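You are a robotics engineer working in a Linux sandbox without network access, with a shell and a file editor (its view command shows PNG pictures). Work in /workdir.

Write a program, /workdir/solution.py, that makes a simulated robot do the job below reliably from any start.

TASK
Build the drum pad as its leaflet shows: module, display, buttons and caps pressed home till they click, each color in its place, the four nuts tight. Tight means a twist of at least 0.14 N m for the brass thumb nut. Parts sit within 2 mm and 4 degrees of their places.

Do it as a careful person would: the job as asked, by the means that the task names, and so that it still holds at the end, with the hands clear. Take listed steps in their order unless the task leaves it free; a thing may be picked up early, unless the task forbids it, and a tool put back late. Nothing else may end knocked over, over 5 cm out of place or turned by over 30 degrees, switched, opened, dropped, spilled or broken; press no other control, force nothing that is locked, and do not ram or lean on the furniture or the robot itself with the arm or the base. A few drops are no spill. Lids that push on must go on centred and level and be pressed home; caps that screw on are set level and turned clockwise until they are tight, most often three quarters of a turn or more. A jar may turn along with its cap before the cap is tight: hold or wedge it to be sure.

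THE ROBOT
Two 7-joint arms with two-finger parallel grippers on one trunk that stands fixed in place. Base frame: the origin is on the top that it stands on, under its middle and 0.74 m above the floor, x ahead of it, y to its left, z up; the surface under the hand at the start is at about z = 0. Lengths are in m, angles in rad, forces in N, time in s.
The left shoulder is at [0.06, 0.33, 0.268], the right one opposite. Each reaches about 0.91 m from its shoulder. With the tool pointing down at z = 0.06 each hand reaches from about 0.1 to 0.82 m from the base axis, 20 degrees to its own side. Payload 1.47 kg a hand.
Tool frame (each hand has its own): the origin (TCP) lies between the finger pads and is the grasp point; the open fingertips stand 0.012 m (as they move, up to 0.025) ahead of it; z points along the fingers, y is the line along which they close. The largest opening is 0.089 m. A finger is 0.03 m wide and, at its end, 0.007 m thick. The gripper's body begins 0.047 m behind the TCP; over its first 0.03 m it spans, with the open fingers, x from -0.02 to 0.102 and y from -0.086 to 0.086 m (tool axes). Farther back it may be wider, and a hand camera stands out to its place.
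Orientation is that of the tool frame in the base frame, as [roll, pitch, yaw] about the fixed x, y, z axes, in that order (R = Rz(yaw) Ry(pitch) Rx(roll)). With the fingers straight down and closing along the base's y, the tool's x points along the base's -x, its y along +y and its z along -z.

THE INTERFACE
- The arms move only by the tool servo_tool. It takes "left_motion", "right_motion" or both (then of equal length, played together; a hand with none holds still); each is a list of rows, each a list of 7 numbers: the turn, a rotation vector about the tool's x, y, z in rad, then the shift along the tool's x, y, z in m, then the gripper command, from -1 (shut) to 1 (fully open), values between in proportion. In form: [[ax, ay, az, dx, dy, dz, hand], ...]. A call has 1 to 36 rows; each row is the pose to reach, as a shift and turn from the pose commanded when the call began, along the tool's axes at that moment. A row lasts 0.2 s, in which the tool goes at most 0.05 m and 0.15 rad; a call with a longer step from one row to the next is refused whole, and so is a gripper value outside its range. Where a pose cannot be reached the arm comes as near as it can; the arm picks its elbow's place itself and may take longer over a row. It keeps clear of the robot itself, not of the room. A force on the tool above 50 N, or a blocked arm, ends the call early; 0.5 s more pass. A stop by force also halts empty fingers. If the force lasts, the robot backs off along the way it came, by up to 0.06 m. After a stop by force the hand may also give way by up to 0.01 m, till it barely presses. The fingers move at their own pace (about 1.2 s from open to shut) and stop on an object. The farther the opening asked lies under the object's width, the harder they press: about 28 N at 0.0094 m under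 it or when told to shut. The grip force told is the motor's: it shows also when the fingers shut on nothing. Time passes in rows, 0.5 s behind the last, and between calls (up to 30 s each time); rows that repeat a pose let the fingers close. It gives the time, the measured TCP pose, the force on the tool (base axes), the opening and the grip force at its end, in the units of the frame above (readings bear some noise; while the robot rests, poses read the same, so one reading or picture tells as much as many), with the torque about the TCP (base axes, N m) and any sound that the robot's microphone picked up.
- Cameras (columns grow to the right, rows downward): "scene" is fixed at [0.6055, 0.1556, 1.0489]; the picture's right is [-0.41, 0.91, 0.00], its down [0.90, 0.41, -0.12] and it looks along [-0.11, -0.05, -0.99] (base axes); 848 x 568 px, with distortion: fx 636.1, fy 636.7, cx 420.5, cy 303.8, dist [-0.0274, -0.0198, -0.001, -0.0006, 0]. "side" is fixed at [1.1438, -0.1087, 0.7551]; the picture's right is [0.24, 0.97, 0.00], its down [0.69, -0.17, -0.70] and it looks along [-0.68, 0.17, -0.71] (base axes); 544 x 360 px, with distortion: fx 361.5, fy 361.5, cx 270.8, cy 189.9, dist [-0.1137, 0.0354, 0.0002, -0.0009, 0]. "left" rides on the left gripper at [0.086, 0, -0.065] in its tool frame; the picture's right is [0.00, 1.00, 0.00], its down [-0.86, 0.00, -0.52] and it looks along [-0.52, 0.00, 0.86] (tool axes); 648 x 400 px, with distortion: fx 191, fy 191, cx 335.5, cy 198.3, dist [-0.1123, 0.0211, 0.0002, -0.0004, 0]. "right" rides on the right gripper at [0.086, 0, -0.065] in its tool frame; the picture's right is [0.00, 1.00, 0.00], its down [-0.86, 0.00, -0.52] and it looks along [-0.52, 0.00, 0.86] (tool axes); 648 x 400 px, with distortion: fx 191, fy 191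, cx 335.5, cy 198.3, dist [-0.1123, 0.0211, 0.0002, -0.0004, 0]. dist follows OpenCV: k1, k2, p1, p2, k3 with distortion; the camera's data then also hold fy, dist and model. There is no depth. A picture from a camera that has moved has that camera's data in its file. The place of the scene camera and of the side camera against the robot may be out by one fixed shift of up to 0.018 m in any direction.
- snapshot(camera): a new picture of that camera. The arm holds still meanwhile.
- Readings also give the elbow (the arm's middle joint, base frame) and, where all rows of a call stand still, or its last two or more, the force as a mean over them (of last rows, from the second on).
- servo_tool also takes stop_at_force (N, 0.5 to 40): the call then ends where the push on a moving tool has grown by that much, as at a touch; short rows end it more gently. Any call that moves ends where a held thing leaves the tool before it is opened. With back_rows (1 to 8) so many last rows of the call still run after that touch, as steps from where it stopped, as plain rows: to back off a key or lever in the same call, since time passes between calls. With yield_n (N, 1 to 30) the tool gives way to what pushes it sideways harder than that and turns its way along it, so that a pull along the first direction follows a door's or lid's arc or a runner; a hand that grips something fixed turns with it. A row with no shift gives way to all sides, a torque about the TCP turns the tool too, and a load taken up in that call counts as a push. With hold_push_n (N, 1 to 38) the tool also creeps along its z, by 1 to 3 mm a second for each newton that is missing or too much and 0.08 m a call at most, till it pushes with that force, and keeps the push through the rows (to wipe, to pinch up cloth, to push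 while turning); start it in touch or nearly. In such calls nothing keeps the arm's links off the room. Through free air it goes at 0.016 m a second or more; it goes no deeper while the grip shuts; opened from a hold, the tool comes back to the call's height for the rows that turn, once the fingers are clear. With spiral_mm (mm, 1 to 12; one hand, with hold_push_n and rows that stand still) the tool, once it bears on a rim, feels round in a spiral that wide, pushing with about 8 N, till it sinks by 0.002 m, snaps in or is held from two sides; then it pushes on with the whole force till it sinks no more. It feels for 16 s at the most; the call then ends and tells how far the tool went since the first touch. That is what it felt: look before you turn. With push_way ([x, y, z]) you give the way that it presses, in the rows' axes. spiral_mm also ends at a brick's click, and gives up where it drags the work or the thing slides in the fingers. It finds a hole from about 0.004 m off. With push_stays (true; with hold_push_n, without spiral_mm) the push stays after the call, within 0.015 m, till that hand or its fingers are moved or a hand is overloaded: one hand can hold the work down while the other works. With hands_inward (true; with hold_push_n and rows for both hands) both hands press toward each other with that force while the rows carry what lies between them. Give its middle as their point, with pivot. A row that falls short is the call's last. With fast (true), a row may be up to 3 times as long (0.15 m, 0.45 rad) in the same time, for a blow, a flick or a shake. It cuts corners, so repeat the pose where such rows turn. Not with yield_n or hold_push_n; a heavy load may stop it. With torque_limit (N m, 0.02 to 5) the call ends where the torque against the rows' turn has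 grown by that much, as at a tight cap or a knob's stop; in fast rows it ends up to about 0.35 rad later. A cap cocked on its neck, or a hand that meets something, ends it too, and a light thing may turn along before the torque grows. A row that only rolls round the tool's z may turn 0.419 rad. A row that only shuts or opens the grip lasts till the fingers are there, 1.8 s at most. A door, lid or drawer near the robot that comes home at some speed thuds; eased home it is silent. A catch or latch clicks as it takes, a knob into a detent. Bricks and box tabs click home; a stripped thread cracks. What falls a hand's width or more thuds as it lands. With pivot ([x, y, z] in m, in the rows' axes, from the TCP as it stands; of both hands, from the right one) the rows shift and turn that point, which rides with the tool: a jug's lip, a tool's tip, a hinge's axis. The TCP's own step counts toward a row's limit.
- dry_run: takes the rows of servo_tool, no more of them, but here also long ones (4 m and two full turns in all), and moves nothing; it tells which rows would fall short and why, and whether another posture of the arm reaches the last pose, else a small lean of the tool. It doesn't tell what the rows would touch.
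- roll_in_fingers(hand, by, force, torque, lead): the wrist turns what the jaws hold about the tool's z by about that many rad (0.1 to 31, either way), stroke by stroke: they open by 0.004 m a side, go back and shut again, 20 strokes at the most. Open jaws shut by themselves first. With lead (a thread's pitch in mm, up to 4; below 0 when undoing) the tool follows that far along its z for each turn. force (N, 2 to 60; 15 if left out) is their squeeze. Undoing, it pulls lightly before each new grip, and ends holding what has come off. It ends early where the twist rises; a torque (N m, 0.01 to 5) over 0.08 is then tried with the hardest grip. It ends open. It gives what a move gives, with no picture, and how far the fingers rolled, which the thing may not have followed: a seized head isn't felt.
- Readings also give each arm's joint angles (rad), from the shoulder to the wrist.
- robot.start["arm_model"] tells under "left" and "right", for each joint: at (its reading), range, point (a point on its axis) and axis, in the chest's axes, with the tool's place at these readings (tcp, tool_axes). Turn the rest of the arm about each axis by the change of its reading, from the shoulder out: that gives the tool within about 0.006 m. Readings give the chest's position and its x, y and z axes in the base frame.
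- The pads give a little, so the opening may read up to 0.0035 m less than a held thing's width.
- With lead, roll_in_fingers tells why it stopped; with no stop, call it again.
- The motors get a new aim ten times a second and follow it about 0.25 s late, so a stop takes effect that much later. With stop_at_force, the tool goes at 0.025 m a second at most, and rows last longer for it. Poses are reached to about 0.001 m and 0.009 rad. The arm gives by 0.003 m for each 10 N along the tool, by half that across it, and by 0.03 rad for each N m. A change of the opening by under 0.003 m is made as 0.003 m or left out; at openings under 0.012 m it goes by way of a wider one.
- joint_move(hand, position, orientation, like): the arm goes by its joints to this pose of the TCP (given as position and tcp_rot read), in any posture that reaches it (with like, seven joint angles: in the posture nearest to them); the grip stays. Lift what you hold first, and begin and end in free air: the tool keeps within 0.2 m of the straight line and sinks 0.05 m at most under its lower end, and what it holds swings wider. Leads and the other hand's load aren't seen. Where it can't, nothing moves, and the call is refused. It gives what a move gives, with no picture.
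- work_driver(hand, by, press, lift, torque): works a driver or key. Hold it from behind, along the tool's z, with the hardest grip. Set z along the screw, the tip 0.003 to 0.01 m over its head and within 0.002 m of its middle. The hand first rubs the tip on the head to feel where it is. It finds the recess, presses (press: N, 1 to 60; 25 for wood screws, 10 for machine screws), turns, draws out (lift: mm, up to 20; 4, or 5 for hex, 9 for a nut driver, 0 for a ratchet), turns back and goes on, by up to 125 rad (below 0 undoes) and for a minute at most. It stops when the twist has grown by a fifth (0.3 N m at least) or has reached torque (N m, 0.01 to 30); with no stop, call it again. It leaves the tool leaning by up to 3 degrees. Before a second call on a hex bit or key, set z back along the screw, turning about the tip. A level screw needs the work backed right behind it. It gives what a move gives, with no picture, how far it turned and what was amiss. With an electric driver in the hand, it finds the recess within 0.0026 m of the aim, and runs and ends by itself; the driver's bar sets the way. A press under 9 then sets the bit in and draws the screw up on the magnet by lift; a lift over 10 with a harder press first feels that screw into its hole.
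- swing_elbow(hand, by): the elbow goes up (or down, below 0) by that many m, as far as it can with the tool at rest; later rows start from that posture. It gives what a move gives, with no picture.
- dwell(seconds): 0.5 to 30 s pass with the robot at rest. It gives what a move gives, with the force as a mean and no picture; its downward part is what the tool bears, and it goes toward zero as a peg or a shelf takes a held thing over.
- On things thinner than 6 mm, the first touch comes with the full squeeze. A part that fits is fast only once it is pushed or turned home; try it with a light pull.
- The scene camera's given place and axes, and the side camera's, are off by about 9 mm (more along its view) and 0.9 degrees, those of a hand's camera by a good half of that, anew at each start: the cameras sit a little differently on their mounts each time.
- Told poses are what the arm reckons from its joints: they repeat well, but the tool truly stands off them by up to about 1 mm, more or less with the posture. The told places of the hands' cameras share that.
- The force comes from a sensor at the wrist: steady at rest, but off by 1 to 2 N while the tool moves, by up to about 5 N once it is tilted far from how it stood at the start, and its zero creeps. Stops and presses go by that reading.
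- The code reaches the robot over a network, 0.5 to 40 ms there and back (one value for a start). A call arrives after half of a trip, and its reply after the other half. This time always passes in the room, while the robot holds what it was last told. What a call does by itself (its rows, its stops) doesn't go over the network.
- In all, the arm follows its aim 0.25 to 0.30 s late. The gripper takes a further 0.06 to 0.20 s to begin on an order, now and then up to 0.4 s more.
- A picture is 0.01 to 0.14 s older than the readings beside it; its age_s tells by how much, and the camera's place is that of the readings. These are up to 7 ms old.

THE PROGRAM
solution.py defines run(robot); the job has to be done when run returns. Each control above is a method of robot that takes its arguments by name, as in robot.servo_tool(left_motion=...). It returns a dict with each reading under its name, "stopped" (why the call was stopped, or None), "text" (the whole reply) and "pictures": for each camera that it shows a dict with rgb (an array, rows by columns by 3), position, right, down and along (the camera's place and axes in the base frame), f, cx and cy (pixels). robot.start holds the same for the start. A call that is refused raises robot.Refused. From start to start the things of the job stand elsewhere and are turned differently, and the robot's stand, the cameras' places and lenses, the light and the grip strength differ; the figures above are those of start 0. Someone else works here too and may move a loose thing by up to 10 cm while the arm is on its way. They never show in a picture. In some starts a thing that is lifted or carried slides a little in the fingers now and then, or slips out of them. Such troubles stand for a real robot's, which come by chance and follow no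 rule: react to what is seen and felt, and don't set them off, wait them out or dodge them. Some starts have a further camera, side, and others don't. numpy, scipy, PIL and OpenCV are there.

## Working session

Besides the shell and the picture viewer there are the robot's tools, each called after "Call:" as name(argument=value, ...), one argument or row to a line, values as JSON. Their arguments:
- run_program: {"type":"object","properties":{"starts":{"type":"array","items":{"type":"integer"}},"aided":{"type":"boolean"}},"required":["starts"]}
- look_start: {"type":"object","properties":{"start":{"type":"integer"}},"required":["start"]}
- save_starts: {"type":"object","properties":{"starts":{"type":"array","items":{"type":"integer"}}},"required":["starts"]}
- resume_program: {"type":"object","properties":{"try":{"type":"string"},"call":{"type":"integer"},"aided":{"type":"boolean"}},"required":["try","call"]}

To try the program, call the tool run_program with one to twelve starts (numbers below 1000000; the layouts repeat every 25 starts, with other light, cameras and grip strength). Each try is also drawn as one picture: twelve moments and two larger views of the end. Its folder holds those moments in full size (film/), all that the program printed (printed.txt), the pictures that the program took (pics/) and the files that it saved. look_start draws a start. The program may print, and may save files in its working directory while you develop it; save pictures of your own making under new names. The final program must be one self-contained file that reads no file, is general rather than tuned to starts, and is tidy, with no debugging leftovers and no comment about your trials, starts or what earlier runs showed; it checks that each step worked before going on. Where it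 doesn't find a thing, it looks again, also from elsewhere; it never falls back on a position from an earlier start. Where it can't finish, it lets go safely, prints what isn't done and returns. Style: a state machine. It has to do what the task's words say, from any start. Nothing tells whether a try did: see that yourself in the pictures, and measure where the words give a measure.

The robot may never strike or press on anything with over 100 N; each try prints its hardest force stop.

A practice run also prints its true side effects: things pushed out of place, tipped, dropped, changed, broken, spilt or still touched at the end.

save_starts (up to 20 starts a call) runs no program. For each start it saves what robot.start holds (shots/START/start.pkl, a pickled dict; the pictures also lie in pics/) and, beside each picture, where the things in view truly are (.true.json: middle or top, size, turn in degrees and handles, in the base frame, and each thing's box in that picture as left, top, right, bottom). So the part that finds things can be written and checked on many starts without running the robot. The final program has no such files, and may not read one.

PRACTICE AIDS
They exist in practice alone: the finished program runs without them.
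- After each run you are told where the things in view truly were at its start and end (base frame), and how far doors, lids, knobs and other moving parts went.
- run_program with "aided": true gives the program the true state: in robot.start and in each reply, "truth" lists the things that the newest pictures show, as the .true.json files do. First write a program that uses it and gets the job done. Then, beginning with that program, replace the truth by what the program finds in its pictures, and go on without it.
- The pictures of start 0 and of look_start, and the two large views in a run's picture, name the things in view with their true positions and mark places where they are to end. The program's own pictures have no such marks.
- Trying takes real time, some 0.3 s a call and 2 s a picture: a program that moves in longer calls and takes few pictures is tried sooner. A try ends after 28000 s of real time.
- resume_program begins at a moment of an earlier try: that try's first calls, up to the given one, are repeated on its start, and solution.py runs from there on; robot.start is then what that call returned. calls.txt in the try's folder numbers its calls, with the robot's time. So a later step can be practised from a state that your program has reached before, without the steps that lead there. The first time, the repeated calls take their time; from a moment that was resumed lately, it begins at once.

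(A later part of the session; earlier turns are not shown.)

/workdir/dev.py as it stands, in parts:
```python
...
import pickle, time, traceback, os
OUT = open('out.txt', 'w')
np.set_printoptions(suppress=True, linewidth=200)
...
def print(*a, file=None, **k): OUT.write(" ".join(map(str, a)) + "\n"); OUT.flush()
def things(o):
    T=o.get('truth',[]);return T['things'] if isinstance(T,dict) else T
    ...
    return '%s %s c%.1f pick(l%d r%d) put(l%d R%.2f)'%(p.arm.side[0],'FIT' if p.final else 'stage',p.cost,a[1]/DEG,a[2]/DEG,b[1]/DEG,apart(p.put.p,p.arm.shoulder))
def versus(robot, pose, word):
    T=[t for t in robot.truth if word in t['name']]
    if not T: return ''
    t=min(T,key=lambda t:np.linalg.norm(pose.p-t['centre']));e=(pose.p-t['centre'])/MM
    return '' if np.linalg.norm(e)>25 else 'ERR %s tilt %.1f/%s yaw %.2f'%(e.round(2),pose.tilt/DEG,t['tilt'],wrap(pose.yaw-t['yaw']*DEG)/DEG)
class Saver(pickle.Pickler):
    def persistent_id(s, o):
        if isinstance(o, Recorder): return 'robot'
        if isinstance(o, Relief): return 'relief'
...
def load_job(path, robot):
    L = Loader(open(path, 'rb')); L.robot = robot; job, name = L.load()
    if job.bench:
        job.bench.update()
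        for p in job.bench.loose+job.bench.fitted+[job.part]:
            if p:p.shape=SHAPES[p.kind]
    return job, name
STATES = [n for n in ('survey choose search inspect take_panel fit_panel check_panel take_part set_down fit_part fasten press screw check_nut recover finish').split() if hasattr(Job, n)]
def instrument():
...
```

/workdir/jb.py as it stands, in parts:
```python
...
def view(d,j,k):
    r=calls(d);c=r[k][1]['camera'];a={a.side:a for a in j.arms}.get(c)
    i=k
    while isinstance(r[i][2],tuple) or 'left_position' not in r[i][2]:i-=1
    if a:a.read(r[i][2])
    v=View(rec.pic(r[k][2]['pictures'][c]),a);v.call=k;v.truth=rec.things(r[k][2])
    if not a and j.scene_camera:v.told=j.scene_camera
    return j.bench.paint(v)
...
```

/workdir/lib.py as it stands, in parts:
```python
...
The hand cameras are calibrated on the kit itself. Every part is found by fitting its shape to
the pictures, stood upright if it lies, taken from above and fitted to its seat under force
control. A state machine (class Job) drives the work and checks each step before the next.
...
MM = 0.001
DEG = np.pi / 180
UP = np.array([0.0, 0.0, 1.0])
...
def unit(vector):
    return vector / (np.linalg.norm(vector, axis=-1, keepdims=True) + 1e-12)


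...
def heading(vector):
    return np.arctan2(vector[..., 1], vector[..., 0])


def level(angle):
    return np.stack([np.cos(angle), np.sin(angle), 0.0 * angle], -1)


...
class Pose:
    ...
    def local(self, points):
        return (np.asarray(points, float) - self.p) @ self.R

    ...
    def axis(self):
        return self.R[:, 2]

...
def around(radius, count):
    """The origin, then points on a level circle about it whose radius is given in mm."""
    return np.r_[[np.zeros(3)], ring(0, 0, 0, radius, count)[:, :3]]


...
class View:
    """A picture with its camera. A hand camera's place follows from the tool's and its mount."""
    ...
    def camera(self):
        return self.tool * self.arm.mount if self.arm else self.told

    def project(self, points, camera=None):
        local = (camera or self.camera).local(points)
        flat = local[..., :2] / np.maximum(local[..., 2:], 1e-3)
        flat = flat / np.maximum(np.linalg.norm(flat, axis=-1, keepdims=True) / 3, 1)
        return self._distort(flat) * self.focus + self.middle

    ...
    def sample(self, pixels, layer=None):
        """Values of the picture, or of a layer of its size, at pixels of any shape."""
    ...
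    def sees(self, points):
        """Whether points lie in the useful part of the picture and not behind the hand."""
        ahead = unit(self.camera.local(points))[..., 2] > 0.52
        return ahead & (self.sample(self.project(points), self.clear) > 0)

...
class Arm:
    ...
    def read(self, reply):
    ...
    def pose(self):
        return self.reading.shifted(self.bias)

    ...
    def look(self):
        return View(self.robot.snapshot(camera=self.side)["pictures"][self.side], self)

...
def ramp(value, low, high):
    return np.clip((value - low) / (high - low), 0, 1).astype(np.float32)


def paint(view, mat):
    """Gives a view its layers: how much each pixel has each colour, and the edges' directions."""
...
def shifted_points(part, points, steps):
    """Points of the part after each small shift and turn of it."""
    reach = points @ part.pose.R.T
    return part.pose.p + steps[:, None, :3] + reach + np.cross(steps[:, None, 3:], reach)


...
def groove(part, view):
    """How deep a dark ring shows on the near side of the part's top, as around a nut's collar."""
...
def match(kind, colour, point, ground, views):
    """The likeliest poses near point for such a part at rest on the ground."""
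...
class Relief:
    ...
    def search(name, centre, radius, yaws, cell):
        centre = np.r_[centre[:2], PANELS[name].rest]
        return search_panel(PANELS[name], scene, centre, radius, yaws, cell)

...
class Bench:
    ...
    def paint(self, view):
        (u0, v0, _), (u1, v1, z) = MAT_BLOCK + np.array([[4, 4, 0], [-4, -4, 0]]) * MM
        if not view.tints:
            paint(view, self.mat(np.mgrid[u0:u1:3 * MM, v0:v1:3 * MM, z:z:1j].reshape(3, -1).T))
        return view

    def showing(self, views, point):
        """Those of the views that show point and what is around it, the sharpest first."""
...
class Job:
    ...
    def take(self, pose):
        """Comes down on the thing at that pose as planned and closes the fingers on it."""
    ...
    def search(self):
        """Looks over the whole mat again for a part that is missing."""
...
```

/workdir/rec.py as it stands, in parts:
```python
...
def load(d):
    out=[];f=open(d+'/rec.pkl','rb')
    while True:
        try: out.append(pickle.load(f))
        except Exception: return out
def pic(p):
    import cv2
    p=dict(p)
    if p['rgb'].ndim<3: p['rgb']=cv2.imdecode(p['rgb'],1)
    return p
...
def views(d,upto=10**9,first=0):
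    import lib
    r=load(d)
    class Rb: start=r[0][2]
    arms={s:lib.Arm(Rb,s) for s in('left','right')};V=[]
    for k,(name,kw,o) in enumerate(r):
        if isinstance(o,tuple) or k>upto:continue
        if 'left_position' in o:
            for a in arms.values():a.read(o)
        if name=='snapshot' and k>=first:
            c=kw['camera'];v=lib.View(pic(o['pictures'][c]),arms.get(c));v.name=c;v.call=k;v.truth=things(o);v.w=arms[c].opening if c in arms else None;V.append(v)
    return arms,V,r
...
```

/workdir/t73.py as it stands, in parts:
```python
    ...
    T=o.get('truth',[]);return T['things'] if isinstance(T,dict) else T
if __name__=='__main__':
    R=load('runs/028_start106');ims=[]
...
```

```bash
cd /workdir; (./lg 28 113 216 226; echo; ./lg 28 118 194 203; echo; ./lg 28 118 418 426; echo; ./lg 28 118 436 444; echo; ./lg 28 117 1151 1159; echo; ./lg 28 112 1296 1302) | grep -v '^Setback' | cut -c1-135 | sed 's/ Tz .* q3 [-0-9.]*//'
```

```text
 #216 343.7 r n1 [ 557.8 -309.6 79.8] w28.1 F [0.0, 0.1, -0.3] 
 #217 344.7 r n2 [ 557.3 -308.7 114.9] w28.1 F [-0.1, 0.0, -0.4] 
STATE #217 344.7 inspect the brass nut at (100, 72) wall 991
 #218 347.5 r n10 [ 514. -387. 104.7] w56.1 F [0.4, -0.2, -0.2] 
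 #219 look right
 #220 349.9 r n9 [ 495.8 -373.7 86.9] w56.1 F [-0.1, 0.2, -0.2] 
 #221 look right
 part sc 0.28 lead 0.05 tilt 0 r FIT c0.9 pick(l0 r0) put(l0 R0.42) 
STATE #221 349.9 take_part the brass nut at (100, 72) wall 1002
 #222 352.8 r n2 [ 495.9 -373.8 87.1] w28.1 F [0.1, 0.2, -0.3] 
 #223 355.6 r n11 [ 496. -373.6 36.5] w28.1 F [-0.2, -0.1, -0.2] {saf: 6} 
 #224 356.9 r n1 [ 495.9 -373.5 36.5] w0.0 F [-0.2, -0.2, -0.3] 
 #225 358.3 r n1 [ 495.9 -373.5 36.4] w26.7 F [-0.1, -0.4, -0.2] 
SETBACK the brass nut at (100, 72) the fingers didnt close on it as they should
STATE #225 358.3 recover the brass nut at (100, 72) wall 1010
 #226 359.2 r n2 [ 495.9 -373.5 36.4] w26.7 F [0.0, 0.0, -0.4] 

 #194 296.1 l joint n0 [367.5 424.4 327.1] w55.6 F [0.0, -0.2, 0.2] 
 #195 299.5 l n10 [598.7 -99.5 103.4] w55.6 F [0.0, 0.0, 0.2] 
 #196 look left
 #197 302.6 l n9 [597.3 -77.9 86.8] w56.1 F [0.1, 0.0, 0.5] 
 #198 look left
 part sc 0.90 lead 0.26 tilt 0 l FIT c0.3 pick(l0 r0) put(l0 R0.49) ERR [ 0.16 0.24 -0.5 ] tilt 0.0/0 yaw -161.00
STATE #198 302.6 take_part the brass nut at (100, 72) wall 869
 #199 305.1 l n2 [597.3 -77.9 86.8] w27.9 F [0.1, -0.1, 0.5] 
 #200 307.8 l n11 [597.5 -78. 36.9] w27.9 F [0.0, 0.0, 0.5] {saf: 6} 
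 #201 309.2 l n1 [597.5 -78. 36.8] w0.0 F [0.1, 0.0, 0.1] 
 #202 310.5 l n1 [597.5 -78. 36.7] w26.9 F [-0.1, -0.1, 0.3] 
SETBACK the brass nut at (100, 72) the fingers didnt close on it as they should
STATE #202 310.5 recover the brass nut at (100, 72) wall 881
 #203 311.4 l n2 [597.5 -78. 36.7] w26.9 F [0.0, 0.0, 0.3] 

 #418 637.5 l joint n0 [606.1 -53.8 102.1] w56.1 F [0.6, -0.5, 0.2] 
 #419 638.6 l joint n0 [606.3 -55.1 102.7] w56.1 F [0.7, -0.2, 0.0] 
 #420 640.1 l n1 [654.8 -78.2 101.2] w56.1 F [0.9, -0.5, 0.1] 
 #421 642.0 l joint n0 [653.5 -79.1 99.8] w56.1 F [0.9, -0.3, 0.3] 
 #422 643.3 l n4 [688.8 -93.7 78.7] w56.1 F [0.5, -0.2, 0.1] 
 #423 look left
 part sc 0.86 lead 0.08 tilt 179 l stage c31.5 pick(l54 r0) put(l-14 R0.75) ERR [ 0.59 0.02 -0.5 ] tilt 180.0/180 yaw -111.00
STATE #423 643.3 take_part the brass nut at (-100, 72) wall 1858
 #424 647.3 l n2 [688.7 -93.7 78.6] w26.9 F [0.4, -0.2, 0.1] 
 #425 650.2 l n10 [689.7 -94.2 33. ] w26.9 F [1.4, -0.1, 0.7] {saf: 6} {row 10: F was asked; the commanded }
SETBACK the brass nut at (-100, 72) the fingers met something on their way down
STATE #425 650.2 recover the brass nut at (-100, 72) wall 1875
 #426 651.2 l n2 [689.2 -93.8 33.3] w26.9 F [2.1, -0.5, 1.2] 

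 #436 669.7 l joint n0 [606.6 -54.5 102.6] w55.6 F [0.5, -0.5, 0.1] 
 #437 670.7 l n1 [653.7 -79.1 100.2] w55.6 F [0.6, -0.7, -0.2] 
 #438 671.8 l joint n0 [653.2 -79.4 100.7] w55.6 F [0.7, -0.4, 0.3] 
 #439 672.6 l joint n0 [653.3 -79.4 100. ] w55.6 F [0.5, -0.3, 0.1] 
 #440 674.0 l n4 [688.9 -94.2 78.3] w55.6 F [0.7, -0.1, 0.0] 
 #441 look left
 part sc 0.84 lead 0.08 tilt 179 l stage c31.6 pick(l54 r0) put(l-14 R0.75) ERR [ 0.56 -0.02 -0.5 ] tilt 180.0/180 yaw -111.00
STATE #441 674.0 take_part the brass nut at (-100, 72) wall 1914
 #442 678.3 l n6 [689.2 -96.6 78.8] w27.5 F [0.4, -0.1, 0.0] 
 #443 680.9 l n10 [689.8 -96.6 31.3] w27.5 F [1.1, -0.1, 3.3] {saf: 6} 
SETBACK the brass nut at (-100, 72) the fingers met something on their way down
STATE #443 680.9 recover the brass nut at (-100, 72) wall 1926
 #444 681.8 l n2 [689.8 -96.6 31. ] w27.5 F [1.0, 0.0, 3.3] 

 #1151 1716.2 r n2 [ 433.4 -150.5 120.7] w26.0 F [-1.5, 0.6, 0.4] 
STATE #1151 1716.2 inspect the green cap at (38, 52) wall 4183
 #1152 1718.4 r n6 [ 547.4 -258. 105.1] w56.0 F [-1.3, 0.7, 0.2] 
 #1153 look right
 #1154 1720.8 r n9 [ 527.4 -257.8 89.3] w56.0 F [-1.2, 0.6, 0.2] 
 #1155 look right
 part sc 0.82 lead 0.22 tilt 0 r FIT c1.1 pick(l0 r0) put(l0 R0.45) 
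STATE #1155 1720.8 take_part the green cap at (38, 52) wall 4191
 #1156 1723.4 r n2 [ 527.4 -257.9 89.5] w26.0 F [-1.1, 0.7, 0.0] 
 #1157 1724.2 r n1 [ 528.9 -257.3 88.8] w26.0 F [-1.3, 0.6, 0.0] 
 #1158 1727.1 r n10 [ 529.1 -256.8 42.8] w26.0 F [-1.4, 0.7, 0.2] {saf: 6} {row 10: F was asked; the commanded}
SETBACK the green cap at (38, 52) the fingers met something on their way down
STATE #1158 1727.1 recover the green cap at (38, 52) wall 4200
 #1159 1728.0 r n2 [ 528.7 -257.3 42.8] w26.0 F [-1.4, 0.7, 0.0] 

 #1296 1866.3 r n11 [ 641. -163.6 39.6] w25.8 F [-0.2, -0.6, -0.6] {saf: 6} 
 #1297 1867.5 r n1 [ 640.9 -163.6 39.6] w18.6 F [-0.3, -0.4, -0.6] 
STATE #1297 1867.5 fit_part the blue cap at (72, 52) wall 4737
 #1298 1871.2 r n16 [335.6 -76.3 112.1] w18.6 F [0.1, -0.8, -0.6] 
 #1299 1872.2 r n2 [335.7 -76.3 112.2] w18.6 F [0.0, -0.5, -0.6] 
 #1300 1872.9 r n1 [335.2 -74.4 110.1] w18.6 F [-0.2, -0.5, -0.3] 
 #1301 look right
 in_fingers [-2.4 0. ]
SETBACK the blue cap at (72, 52) it doesnt sit in the fingers as it should
STATE #1301 1872.9 recover the blue cap at (72, 52) wall 4747
 #1302 1873.9 r n2 [335.3 -74.4 110.2] w18.6 F [-0.3, -0.8, -0.4] 
```

```bash
cd /workdir; ./lg 28 127 | grep -A1 'inspect the brass nut at (100, -72)' | grep -v '^--' | paste - - | awk '{print $1,$13,$15,$17}' | tr '\n' ';'; cat > t76.py <<'EOF'
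import sys,pickle,numpy as np,cv2
exec(open('lib.py').read());exec(open('dev.py').read().split("def versus")[0].replace("OUT = open('out.txt', 'w')","OUT=sys.stdout")); exec("class Saver"+open('dev.py').read().split("class Saver")[1].split("STATES =")[0])
import rec
def state_views(d,st,calls):
    r=rec.load(d)
    class Rb: start=r[0][2]
    job,name=load_job(d+'/st/'+st,Rb);arms={a.side:a for a in job.arms};V=[]
    for k,(n,kw,o) in enumerate(r):
        if isinstance(o,tuple) or k>max(calls):continue
        if 'left_position' in o:
            for a in job.arms:a.read(o)
        if n=='snapshot' and k in calls:
            c=kw['camera'];v=View(rec.pic(o['pictures'][c]),arms.get(c));v.call=k;v.truth=things(o);V.append(v)
    return job,V
def crop(v,p,half=28,scale=5):
    x,y=v.project(p);return cv2.resize(cv2.getRectSubPix(v.rgb.astype(np.uint8),(2*half,2*half),(float(x),float(y))),None,fx=scale,fy=scale,interpolation=cv2.INTER_CUBIC)[...,::-1]
if __name__=='__main__':
    rows=[]
    for st,a,b in(('405_inspect.pkl',405,413),('792_inspect.pkl',792,804),('781_set_down.pkl',0,0)):
        if not a:continue
        import os
        st=min((f for f in os.listdir('runs/028_start127/st') if 'inspect' in f),key=lambda f:abs(int(f.split('_')[0])-a))
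        a=int(st.split('_')[0])
        job,V=state_views('runs/028_start127',st,range(a,a+13));p=job.part.pose.p
        print(st,[v.call for v in V],job.part.pose.axis.round(2),[(v.camera.p-p).round(3) for v in V])
        row=[crop(v,p) for v in V][:4];rows.append(np.hstack(row+[0*row[0]]*(4-len(row))))
    cv2.imwrite('v/a.png',np.vstack(rows))
EOF
OMP_NUM_THREADS=1 python3 t76.py
```

```text
#392 lead tilt l;#413 lead tilt l;#428 lead tilt l;#442 lead tilt l;#463 lead tilt l;#482 lead tilt l;#496 lead tilt l;#521 lead tilt l;#536 lead tilt l;#545 lead tilt l;#565 lead tilt l;#580 lead tilt l;#587 lead tilt l;#603 lead tilt l;#621 lead tilt l;#631 lead tilt l;#649 lead tilt l;#664 lead tilt l;#678 lead tilt l;#699 lead tilt l;#711 lead tilt l;#726 lead tilt l;#742 lead tilt l;#757 lead tilt l;#771 lead tilt l;#792 lead tilt l;#804 lead tilt l;413_inspect.pkl [415, 417] [-0.87 -0.45 -0.21] [array([0.06 , 0.044, 0.14 ]), array([-0.089, -0.049,  0.113])]
792_inspect.pkl [795, 797, 802, 804] [-0.87 -0.45 -0.21] [array([ 0.036, -0.107,  0.161]), array([0.08 , 0.033, 0.144]), array([-0.083, -0.009,  0.12 ]), array([0.078, 0.039, 0.121])]
```

View /workdir/v/a.png

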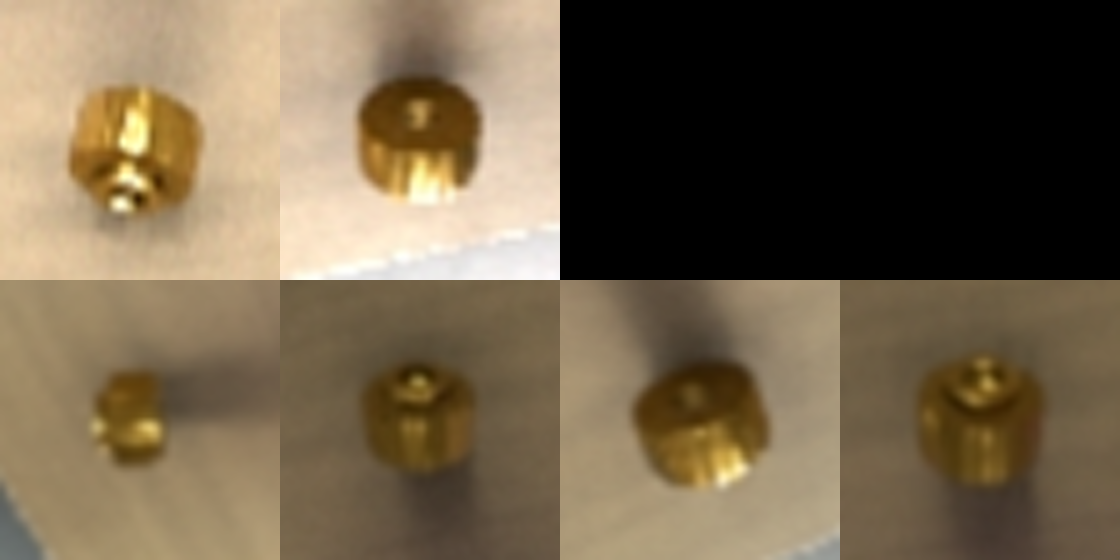

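```bash
cd /workdir
cat > mk77.py <<'EOF'
# dataset of nut/cap inspections -> insp.pkl (small crops are not used: whole pictures as png)
exec(open('t76.py').read().split("if __name__")[0])
import glob,re
out=[]
for d in sorted(glob.glob('runs/0*_start*')):
    if int(d[5:8]) not in (19,21,28):continue
    S=sorted((int(f.split('_')[0]),f) for f in os.listdir(d+'/st'))
    r=rec.load(d)
    class Rb: start=r[0][2]
    L=open(d+'/out.txt').read().split('STATE ')[1:]
    for blk in L:
        w=blk.split('\n')[0].split()
        if w[2]!='inspect' or not ('nut' in w or 'cap' in w):continue
        m=re.search(r'part sc ([\d.]+) lead ([-\d.]+) tilt (\d+)',blk)
        if not m or 'cap' in w and int(m[3])<20:continue
        calls=[int(x) for x in re.findall(r'#(\d+) look',blk)]
        n=int(w[0][1:]);blob=open(d+'/st/%d_inspect.pkl'%n,'rb').read()
        pics=[(k,r[k][1]['camera'],r[k][2],next(r[j][2] for j in range(k,0,-1) if not isinstance(r[j][2],tuple) and 'left_position' in r[j][2])) for k in calls]
        out.append(dict(d=d,n=n,kind='nut' if 'nut' in w else 'cap',pics=pics,log=m.groups(),start={k:v for k,v in Rb.start.items() if k!='pictures'}))
pickle.dump(out,open('insp.pkl','wb'));print(len(out),sum(o['kind']=='cap' for o in out))
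EOF
OMP_NUM_THREADS=1 python3 mk77.py; ls -la insp.pkl
cat > t77.py <<'EOF'
exec(open('t76.py').read().split("if __name__")[0])
D=pickle.load(open('insp.pkl','rb'))
def case(o,upto=9):
    class Rb: start=o['start']
    job,_=load_job(o['d']+'/st/%d_inspect.pkl'%o['n'],Rb);arms={a.side:a for a in job.arms};V=[]
    for k,c,rep,rd in o['pics'][:upto]:
        for a in job.arms:a.read(rd)
        v=View(rec.pic(rep['pictures'][c]),arms[c]);v.truth=things(rep);V.append(job.bench.paint(v))
    T=[t for v in V for t in v.truth if 'nut' in t['name']]
    t=min(T,key=lambda t:np.linalg.norm(job.part.pose.p-t['centre'])) if T and o['kind']=='nut' else None
    if t and np.linalg.norm(job.part.pose.p-t['centre'])>0.05:t=None
    return job,V,t
if __name__=='__main__':
    for o in D:
        if o['kind']!='nut' or not 30<int(o['log'][2])<150:continue
        job,V,t=case(o)
        if not t:continue
        p=np.array(t['centre']);fits=match('nut','brass',p,job.bench.ground,job.bench.showing(V,p))
        fits=sorted([f for f in fits if 45<f.pose.tilt/DEG<135],key=lambda f:-f.score)
        print(o['d'][5:],o['n'],len(V),t['yaw'],[(round(f.score,2),int(heading(f.pose.axis)/DEG),round(float((f.pose.p-p)@f.pose.axis/MM),1)) for f in fits[:3]],[int(abs(unit(v.camera.p-p)@fits[0].pose.axis)*100) for v in V])
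EOF
OMP_NUM_THREADS=1 python3 t77.py
```

```text
237 33
-rw-r--r-- 1 agent agent 194788325 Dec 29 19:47 insp.pkl
019_start62 415 2 -178.0 [(0.59, 72, -0.7), (0.46, -25, -1.8), (0.45, 175, -0.3)] [21, 38]
019_start64 349 2 80.0 [(0.62, -10, -1.6), (0.44, 161, -0.3)] [14, 56]
019_start64 443 2 -27.0 [(0.53, -117, 0.1), (0.48, 63, -3.0)] [15, 36]
019_start64 545 2 21.0 [(0.69, -73, -0.5), (0.5, 111, -2.6), (0.41, 70, -2.2)] [6, 62]
019_start65 364 2 -25.0 [(0.66, 63, -0.3), (0.44, -113, -2.8), (0.42, 87, -1.1)] [1, 72]
019_start65 371 2 -25.0 [(0.63, 66, 0.3), (0.48, -116, -3.1), (0.45, 86, -0.6)] [12, 67]
019_start66 364 2 -81.0 [(0.58, 5, -1.0), (0.44, 60, 0.9), (0.43, -156, -1.6)] [8, 58]
019_start67 537 4 163.0 [(0.67, -109, 0.6), (0.58, 71, -3.6), (0.42, 44, -3.1)] [13, 44, 51, 54]
019_start68 690 2 3.0 [(0.59, 93, -0.4), (0.48, -83, -2.0)] [18, 35]
019_start68 699 2 3.0 [(0.63, 89, 0.2), (0.43, -87, -2.8), (0.38, -108, -3.1)] [6, 58]
021_start71 444 2 82.0 [(0.55, -8, -1.3), (0.46, 177, -0.5), (0.46, -20, -1.8)] [6, 59]
021_start72 495 4 99.0 [(0.56, 9, -0.5), (0.35, -153, -0.8)] [18, 58, 23, 7]
021_start74 388 2 84.0 [(0.58, -5, -1.5), (0.46, 175, -1.3)] [12, 55]
021_start77 468 2 118.0 [(0.85, -151, -1.0), (0.67, 25, -2.2), (0.6, -178, -1.5)] [45, 64]
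021_start92 390 2 179.0 [(0.61, -92, 0.6), (0.51, 87, -3.3), (0.33, -40, -0.6)] [13, 46]
028_start102 506 2 118.0 [(0.66, -152, -0.7), (0.5, 29, -2.4), (0.39, -53, -1.8)] [0, 65]
028_start112 322 2 179.0 [(0.56, 105, -0.5), (0.5, -37, -1.7), (0.49, 54, 0.3)] [33, 51]
028_start114 258 2 80.0 [(0.6, -10, -1.6), (0.44, 150, 0.6), (0.4, -139, -2.0)] [8, 58]
028_start114 270 2 80.0 [(0.58, -10, -2.0), (0.41, 162, -0.3)] [14, 53]
028_start114 277 2 80.0 [(0.54, -12, -2.1), (0.42, 156, 0.0)] [6, 58]
028_start114 282 2 80.0 [(0.59, -10, -1.9), (0.41, 163, -0.4)] [14, 53]
028_start114 287 2 80.0 [(0.56, -10, -1.8), (0.4, 154, 0.2)] [5, 57]
028_start114 402 2 -21.0 [(0.6, -114, 0.1), (0.53, 65, -3.0)] [15, 49]
028_start117 389 2 177.0 [(0.74, -93, -1.0), (0.6, 89, -1.6)] [52, 45]
028_start118 482 2 -9.0 [(0.65, 79, 0.3), (0.51, -102, -2.9)] [57, 36]
028_start118 491 2 -9.0 [(0.58, 80, 0.0), (0.54, 93, -0.8), (0.42, -103, -3.2)] [2, 64]
028_start127 413 2 117.0 [(0.61, 26, -2.5), (0.54, -148, -0.5), (0.44, -107, -0.4)] [44, 67]
028_start127 463 4 118.0 [(0.59, 27, -2.1), (0.57, -148, -0.9), (0.44, -105, -0.9)] [45, 66, 54, 57]
028_start127 521 2 118.0 [(0.57, 27, -1.7), (0.48, -156, -1.0)] [45, 71]
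028_start127 565 2 -64.0 [(0.59, 27, -1.5), (0.52, -147, -1.4)] [45, 66]
028_start127 603 4 -63.0 [(0.58, 26, -1.8), (0.57, -152, -1.0), (0.43, 159, -1.5)] [45, 66, 55, 58]
028_start127 649 2 -63.0 [(0.6, 28, -2.2), (0.53, -150, -0.7)] [45, 67]
028_start127 699 2 -63.0 [(0.59, 27, -3.2), (0.53, -158, -0.4)] [45, 66]
028_start127 742 2 118.0 [(0.59, 29, -2.3), (0.54, -157, -0.5)] [45, 66]
028_start127 792 4 118.0 [(0.56, 30, -2.8), (0.55, -147, -0.3), (0.49, 161, -0.4)] [12, 49, 52, 57]
028_start127 804 2 118.0 [(0.59, -146, -0.9), (0.53, 31, -1.8), (0.37, -93, -1.2)] [6, 64]
```

```bash
cd /workdir; cat > t78.py <<'EOF'
exec(open('t77.py').read().split("if __name__")[0])
h0=hole_merit
def h1(part,view,steps):
    return h0(part,view,steps)*(part.kind!='nut' or abs(part.pose.axis[2])>0.7)
def h2(part, view, steps):
    if part.kind!='nut':return h0(part,view,steps)
    eye = unit(part.pose.local(view.camera.p)); end = np.sign(eye[2])
    points = shifted_points(part, around(5.5, 6) + UP * end * part.shape.height / 2, steps)
    shades = view.sample(view.project(points), view.shade)
    dark = ramp(abs(np.median(shades[:, 1:], axis=1) - shades[:, 0]), 0.08, 0.4)
    return (2*dark-1) * ramp(abs(eye[2]), 0.25, 0.55) * view.sees(points[0]).all()
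def groove2(part,view):
    eye=unit(part.pose.local(view.camera.p))
    if eye[2]<0.3:return 0
    return groove(part,view)
M=[]
for o in D:
    if o['kind']!='nut' or not 30<int(o['log'][2])<150:continue
    job,V,t=case(o)
    if not t:continue
    p=np.array(t['centre']);V=job.bench.showing(V,p);row=[];right=None
    for h in(h0,h1,h2):
        hole_merit=h
        fits=sorted(match('nut','brass',p,job.bench.ground,V),key=lambda f:-f.score)
        if right is None:right=level(-150*DEG) if '127' in o['d'] else fits[0].pose.axis
        good=[f for f in fits if f.pose.axis@right>0.77];bad=[f for f in fits if f not in good]
        row.append(max([f.score for f in good],default=0)-max(f.score for f in bad))
        if h is h1:
            g=lambda f:f.score-(np.mean([groove2(f,v) for v in V]) if f.pose.tilt>35*DEG else 0)
            row.append(max(map(g,good),default=0)-max(map(g,bad)))
            row.append(float((good[0].pose.p-p)@right/MM) if good else 9)
    print(o['d'][5:],o['n'],len(V),np.round(row,2));M.append(row)
print(np.mean(M,0),np.min(M,0))
EOF
OMP_NUM_THREADS=1 python3 t78.py
```

```text
Traceback (most recent call last):
  File "/workdir/t78.py", line 1, in <module>
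    exec(open('t77.py').read().split("if __name__")[0])
    ~~~~^^^^^^^^^^^^^^^^^^^^^^^^^^^^^^^^^^^^^^^^^^^^^^^
  File "<string>", line 1
    exec(open('t76.py').read().split("
                                     ^
SyntaxError: unterminated string literal (detected at line 1)
```

```bash
cd /workdir; sed -i 's/split("if __name__")/split("\\nif __name__")/' t77.py t78.py; OMP_NUM_THREADS=1 python3 t78.py
```

```text
019_start62 415 2 [ 0.13  0.1   0.1  -0.81  0.01]
019_start64 349 2 [ 0.17  0.11  0.11 -1.56  0.03]
019_start64 443 2 [0.05 0.02 0.08 0.12 0.03]
019_start64 545 2 [ 0.2   0.14  0.14 -0.46  0.2 ]
019_start65 364 2 [ 0.22  0.16  0.16 -0.34  0.18]
019_start65 371 2 [0.15 0.12 0.12 0.32 0.15]
019_start66 364 2 [ 0.14  0.09  0.09 -1.04  0.02]
019_start67 537 4 [0.09 0.03 0.11 0.63 0.05]
019_start68 690 2 [ 0.07  0.07  0.07 -0.36 -0.08]
019_start68 699 2 [0.16 0.13 0.13 0.24 0.05]
021_start71 444 2 [ 0.07  0.03  0.03 -0.99 -0.08]
021_start72 495 4 [ 0.13  0.14  0.14 -0.5  -0.01]
021_start74 388 2 [ 0.07  0.05  0.05 -1.08 -0.09]
021_start77 468 2 [ 0.18  0.13  0.21 -1.01  0.13]
021_start92 390 2 [0.09 0.04 0.09 0.6  0.01]
028_start102 506 2 [ 0.15  0.11  0.1  -0.73  0.04]
028_start112 322 2 [ 0.11  0.07  0.06 -0.42  0.04]
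028_start114 258 2 [ 0.16  0.12  0.12 -1.58  0.07]
028_start114 270 2 [ 0.17  0.12  0.12 -1.88  0.01]
028_start114 277 2 [ 0.12  0.1   0.1  -1.18  0.  ]
028_start114 282 2 [ 0.18  0.11  0.11 -1.87  0.04]
028_start114 287 2 [ 0.16  0.12  0.12 -1.2   0.05]
028_start114 402 2 [0.07 0.01 0.05 0.06 0.05]
028_start117 389 2 [ 0.14  0.06  0.12 -1.17  0.05]
028_start118 482 2 [0.14 0.09 0.12 0.3  0.  ]
028_start118 491 2 [0.16 0.16 0.15 0.   0.1 ]
028_start127 413 2 [-0.07 -0.08 -0.01 -0.64 -0.09]
028_start127 463 4 [-0.02 -0.03  0.06 -1.12 -0.06]
028_start127 521 2 [-0.09 -0.11 -0.01 -2.02 -0.11]
028_start127 565 2 [-0.07 -0.1  -0.01 -1.91 -0.11]
028_start127 603 4 [-0.01 -0.07  0.04 -1.24 -0.04]
028_start127 649 2 [-0.06 -0.06  0.02 -0.8  -0.07]
028_start127 699 2 [-0.06 -0.06  0.03 -0.94 -0.04]
028_start127 742 2 [-0.05 -0.08 -0.01 -0.67 -0.06]
028_start127 792 4 [-0.01  0.01  0.07 -0.37 -0.02]
028_start127 804 2 [ 0.06  0.04  0.15 -0.4  -0.  ]
[ 0.0872174   0.05198787  0.08647932 -0.72354383  0.01272799] [-0.08747146 -0.11064471 -0.01465131 -2.01680173 -0.11313992]
```

```bash
cd /workdir; cat > t79.py <<'EOF'
exec(open('t76.py').read().split("\nif __name__")[0])
import glob,re
for d in sorted(glob.glob('runs/0*_start*')):
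    if int(d[5:8]) not in (19,21,28):continue
    L=open(d+'/out.txt').read().split('STATE ')[1:]
    for i,blk in enumerate(L):
        w=blk.split('\n')[0].split()
        if 'left the fingers' not in blk or 'panel' in w[2] or w[2]=='recover':continue
        r=rec.load(d)
        class Rb: start=r[0][2]
        j0,_=load_job(d+'/st/%s_%s.pkl'%(w[0][1:],w[2]),Rb)
        n=int(re.findall(r'#(\d+) ',blk)[-1]);at=np.array(r[n][2][j0.arm.side+'_position'])
        nx=next(b.split()[0][1:] for b in L[i:] if b.split()[2]=='take_part')
        j1,_=load_job(d+'/st/%s_take_part.pkl'%nx,Rb);m=j1.bench.mat
        f=lambda p:(m.local(p)/MM).round().astype(int)
        print(d[5:],w[2],w[5],'pick',f(j0.plan.pick.p),'put',f(j0.plan.put.p),'stop',f(at),'found',f(j1.part.pose.p),int(j1.part.pose.tilt/DEG))
EOF
OMP_NUM_THREADS=1 python3 t79.py
```

```text
019_start60 fit_part button pick [389 -25  66] put [-73 -10  83] stop [218 -71 135] found [216 -93  23] 84
019_start64 fit_part nut pick [  95 -108   38] put [-100  -72   82] stop [  54 -105  103] found [-151  -83   16] 0
019_start64 set_down button pick [ 375 -161   53] put [210 -75  53] stop [209 -76 103] found [  43 -111   23] 84
019_start67 fit_part nut pick [148 -53  38] put [-100  -73   82] stop [ 88 -68 107] found [194 -83  15] 0
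019_start67 fit_part nut pick [194 -83  38] put [-100  -73   82] stop [161 -91 104] found [192 -83  15] 0
019_start67 fit_part button pick [ 210 -122   66] put [74 -8 83] stop [162 -89 136] found [ 210 -122   28] 0
019_start68 fit_part nut pick [  32 -112   38] put [ 99 -74  82] stop [ 97 -74 108] found [  48 -104   16] 0
019_start68 fit_part button pick [ 390 -127   66] put [-72 -50  83] stop [ 332 -140  132] found [ 379 -156   23] 81
019_start69 fit_part button pick [ 299 -127   66] put [ 72 -51  83] stop [ 182 -101  136] found [ 249 -119   28] 0
021_start71 fit_part button pick [388 -51  66] put [-27 -49  83] stop [255 -93 135] found [293 -86  23] 83
021_start72 fit_part nut pick [-271 -126   38] put [100  72  82] stop [-246 -123  104] found [-270 -124   15] 0
021_start72 fit_part nut pick [389  74  38] put [-99  71  82] stop [164   3 108] found [232   7  30] 6
028_start102 set_down button pick [ 305 -102   37] put [348 -53  44] stop [ 305 -102  105] found [281 -91  23] 84
028_start114 set_down button pick [ 375 -160   56] put [210 -75  56] stop [231 -91 121] found [  43 -111   23] 83
028_start117 fit_part button pick [389  24  66] put [-72  -9  83] stop [ 52 -43 138] found [132 -49  28] 0
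028_start117 set_down button pick [ 332 -181   40] put [ 344 -132   44] stop [ 344 -133   93] found [  69 -142   23] 84
028_start117 fit_part button pick [271 -75  66] put [ 23 -50  83] stop [123 -75 137] found [184 -81  28] 0
```

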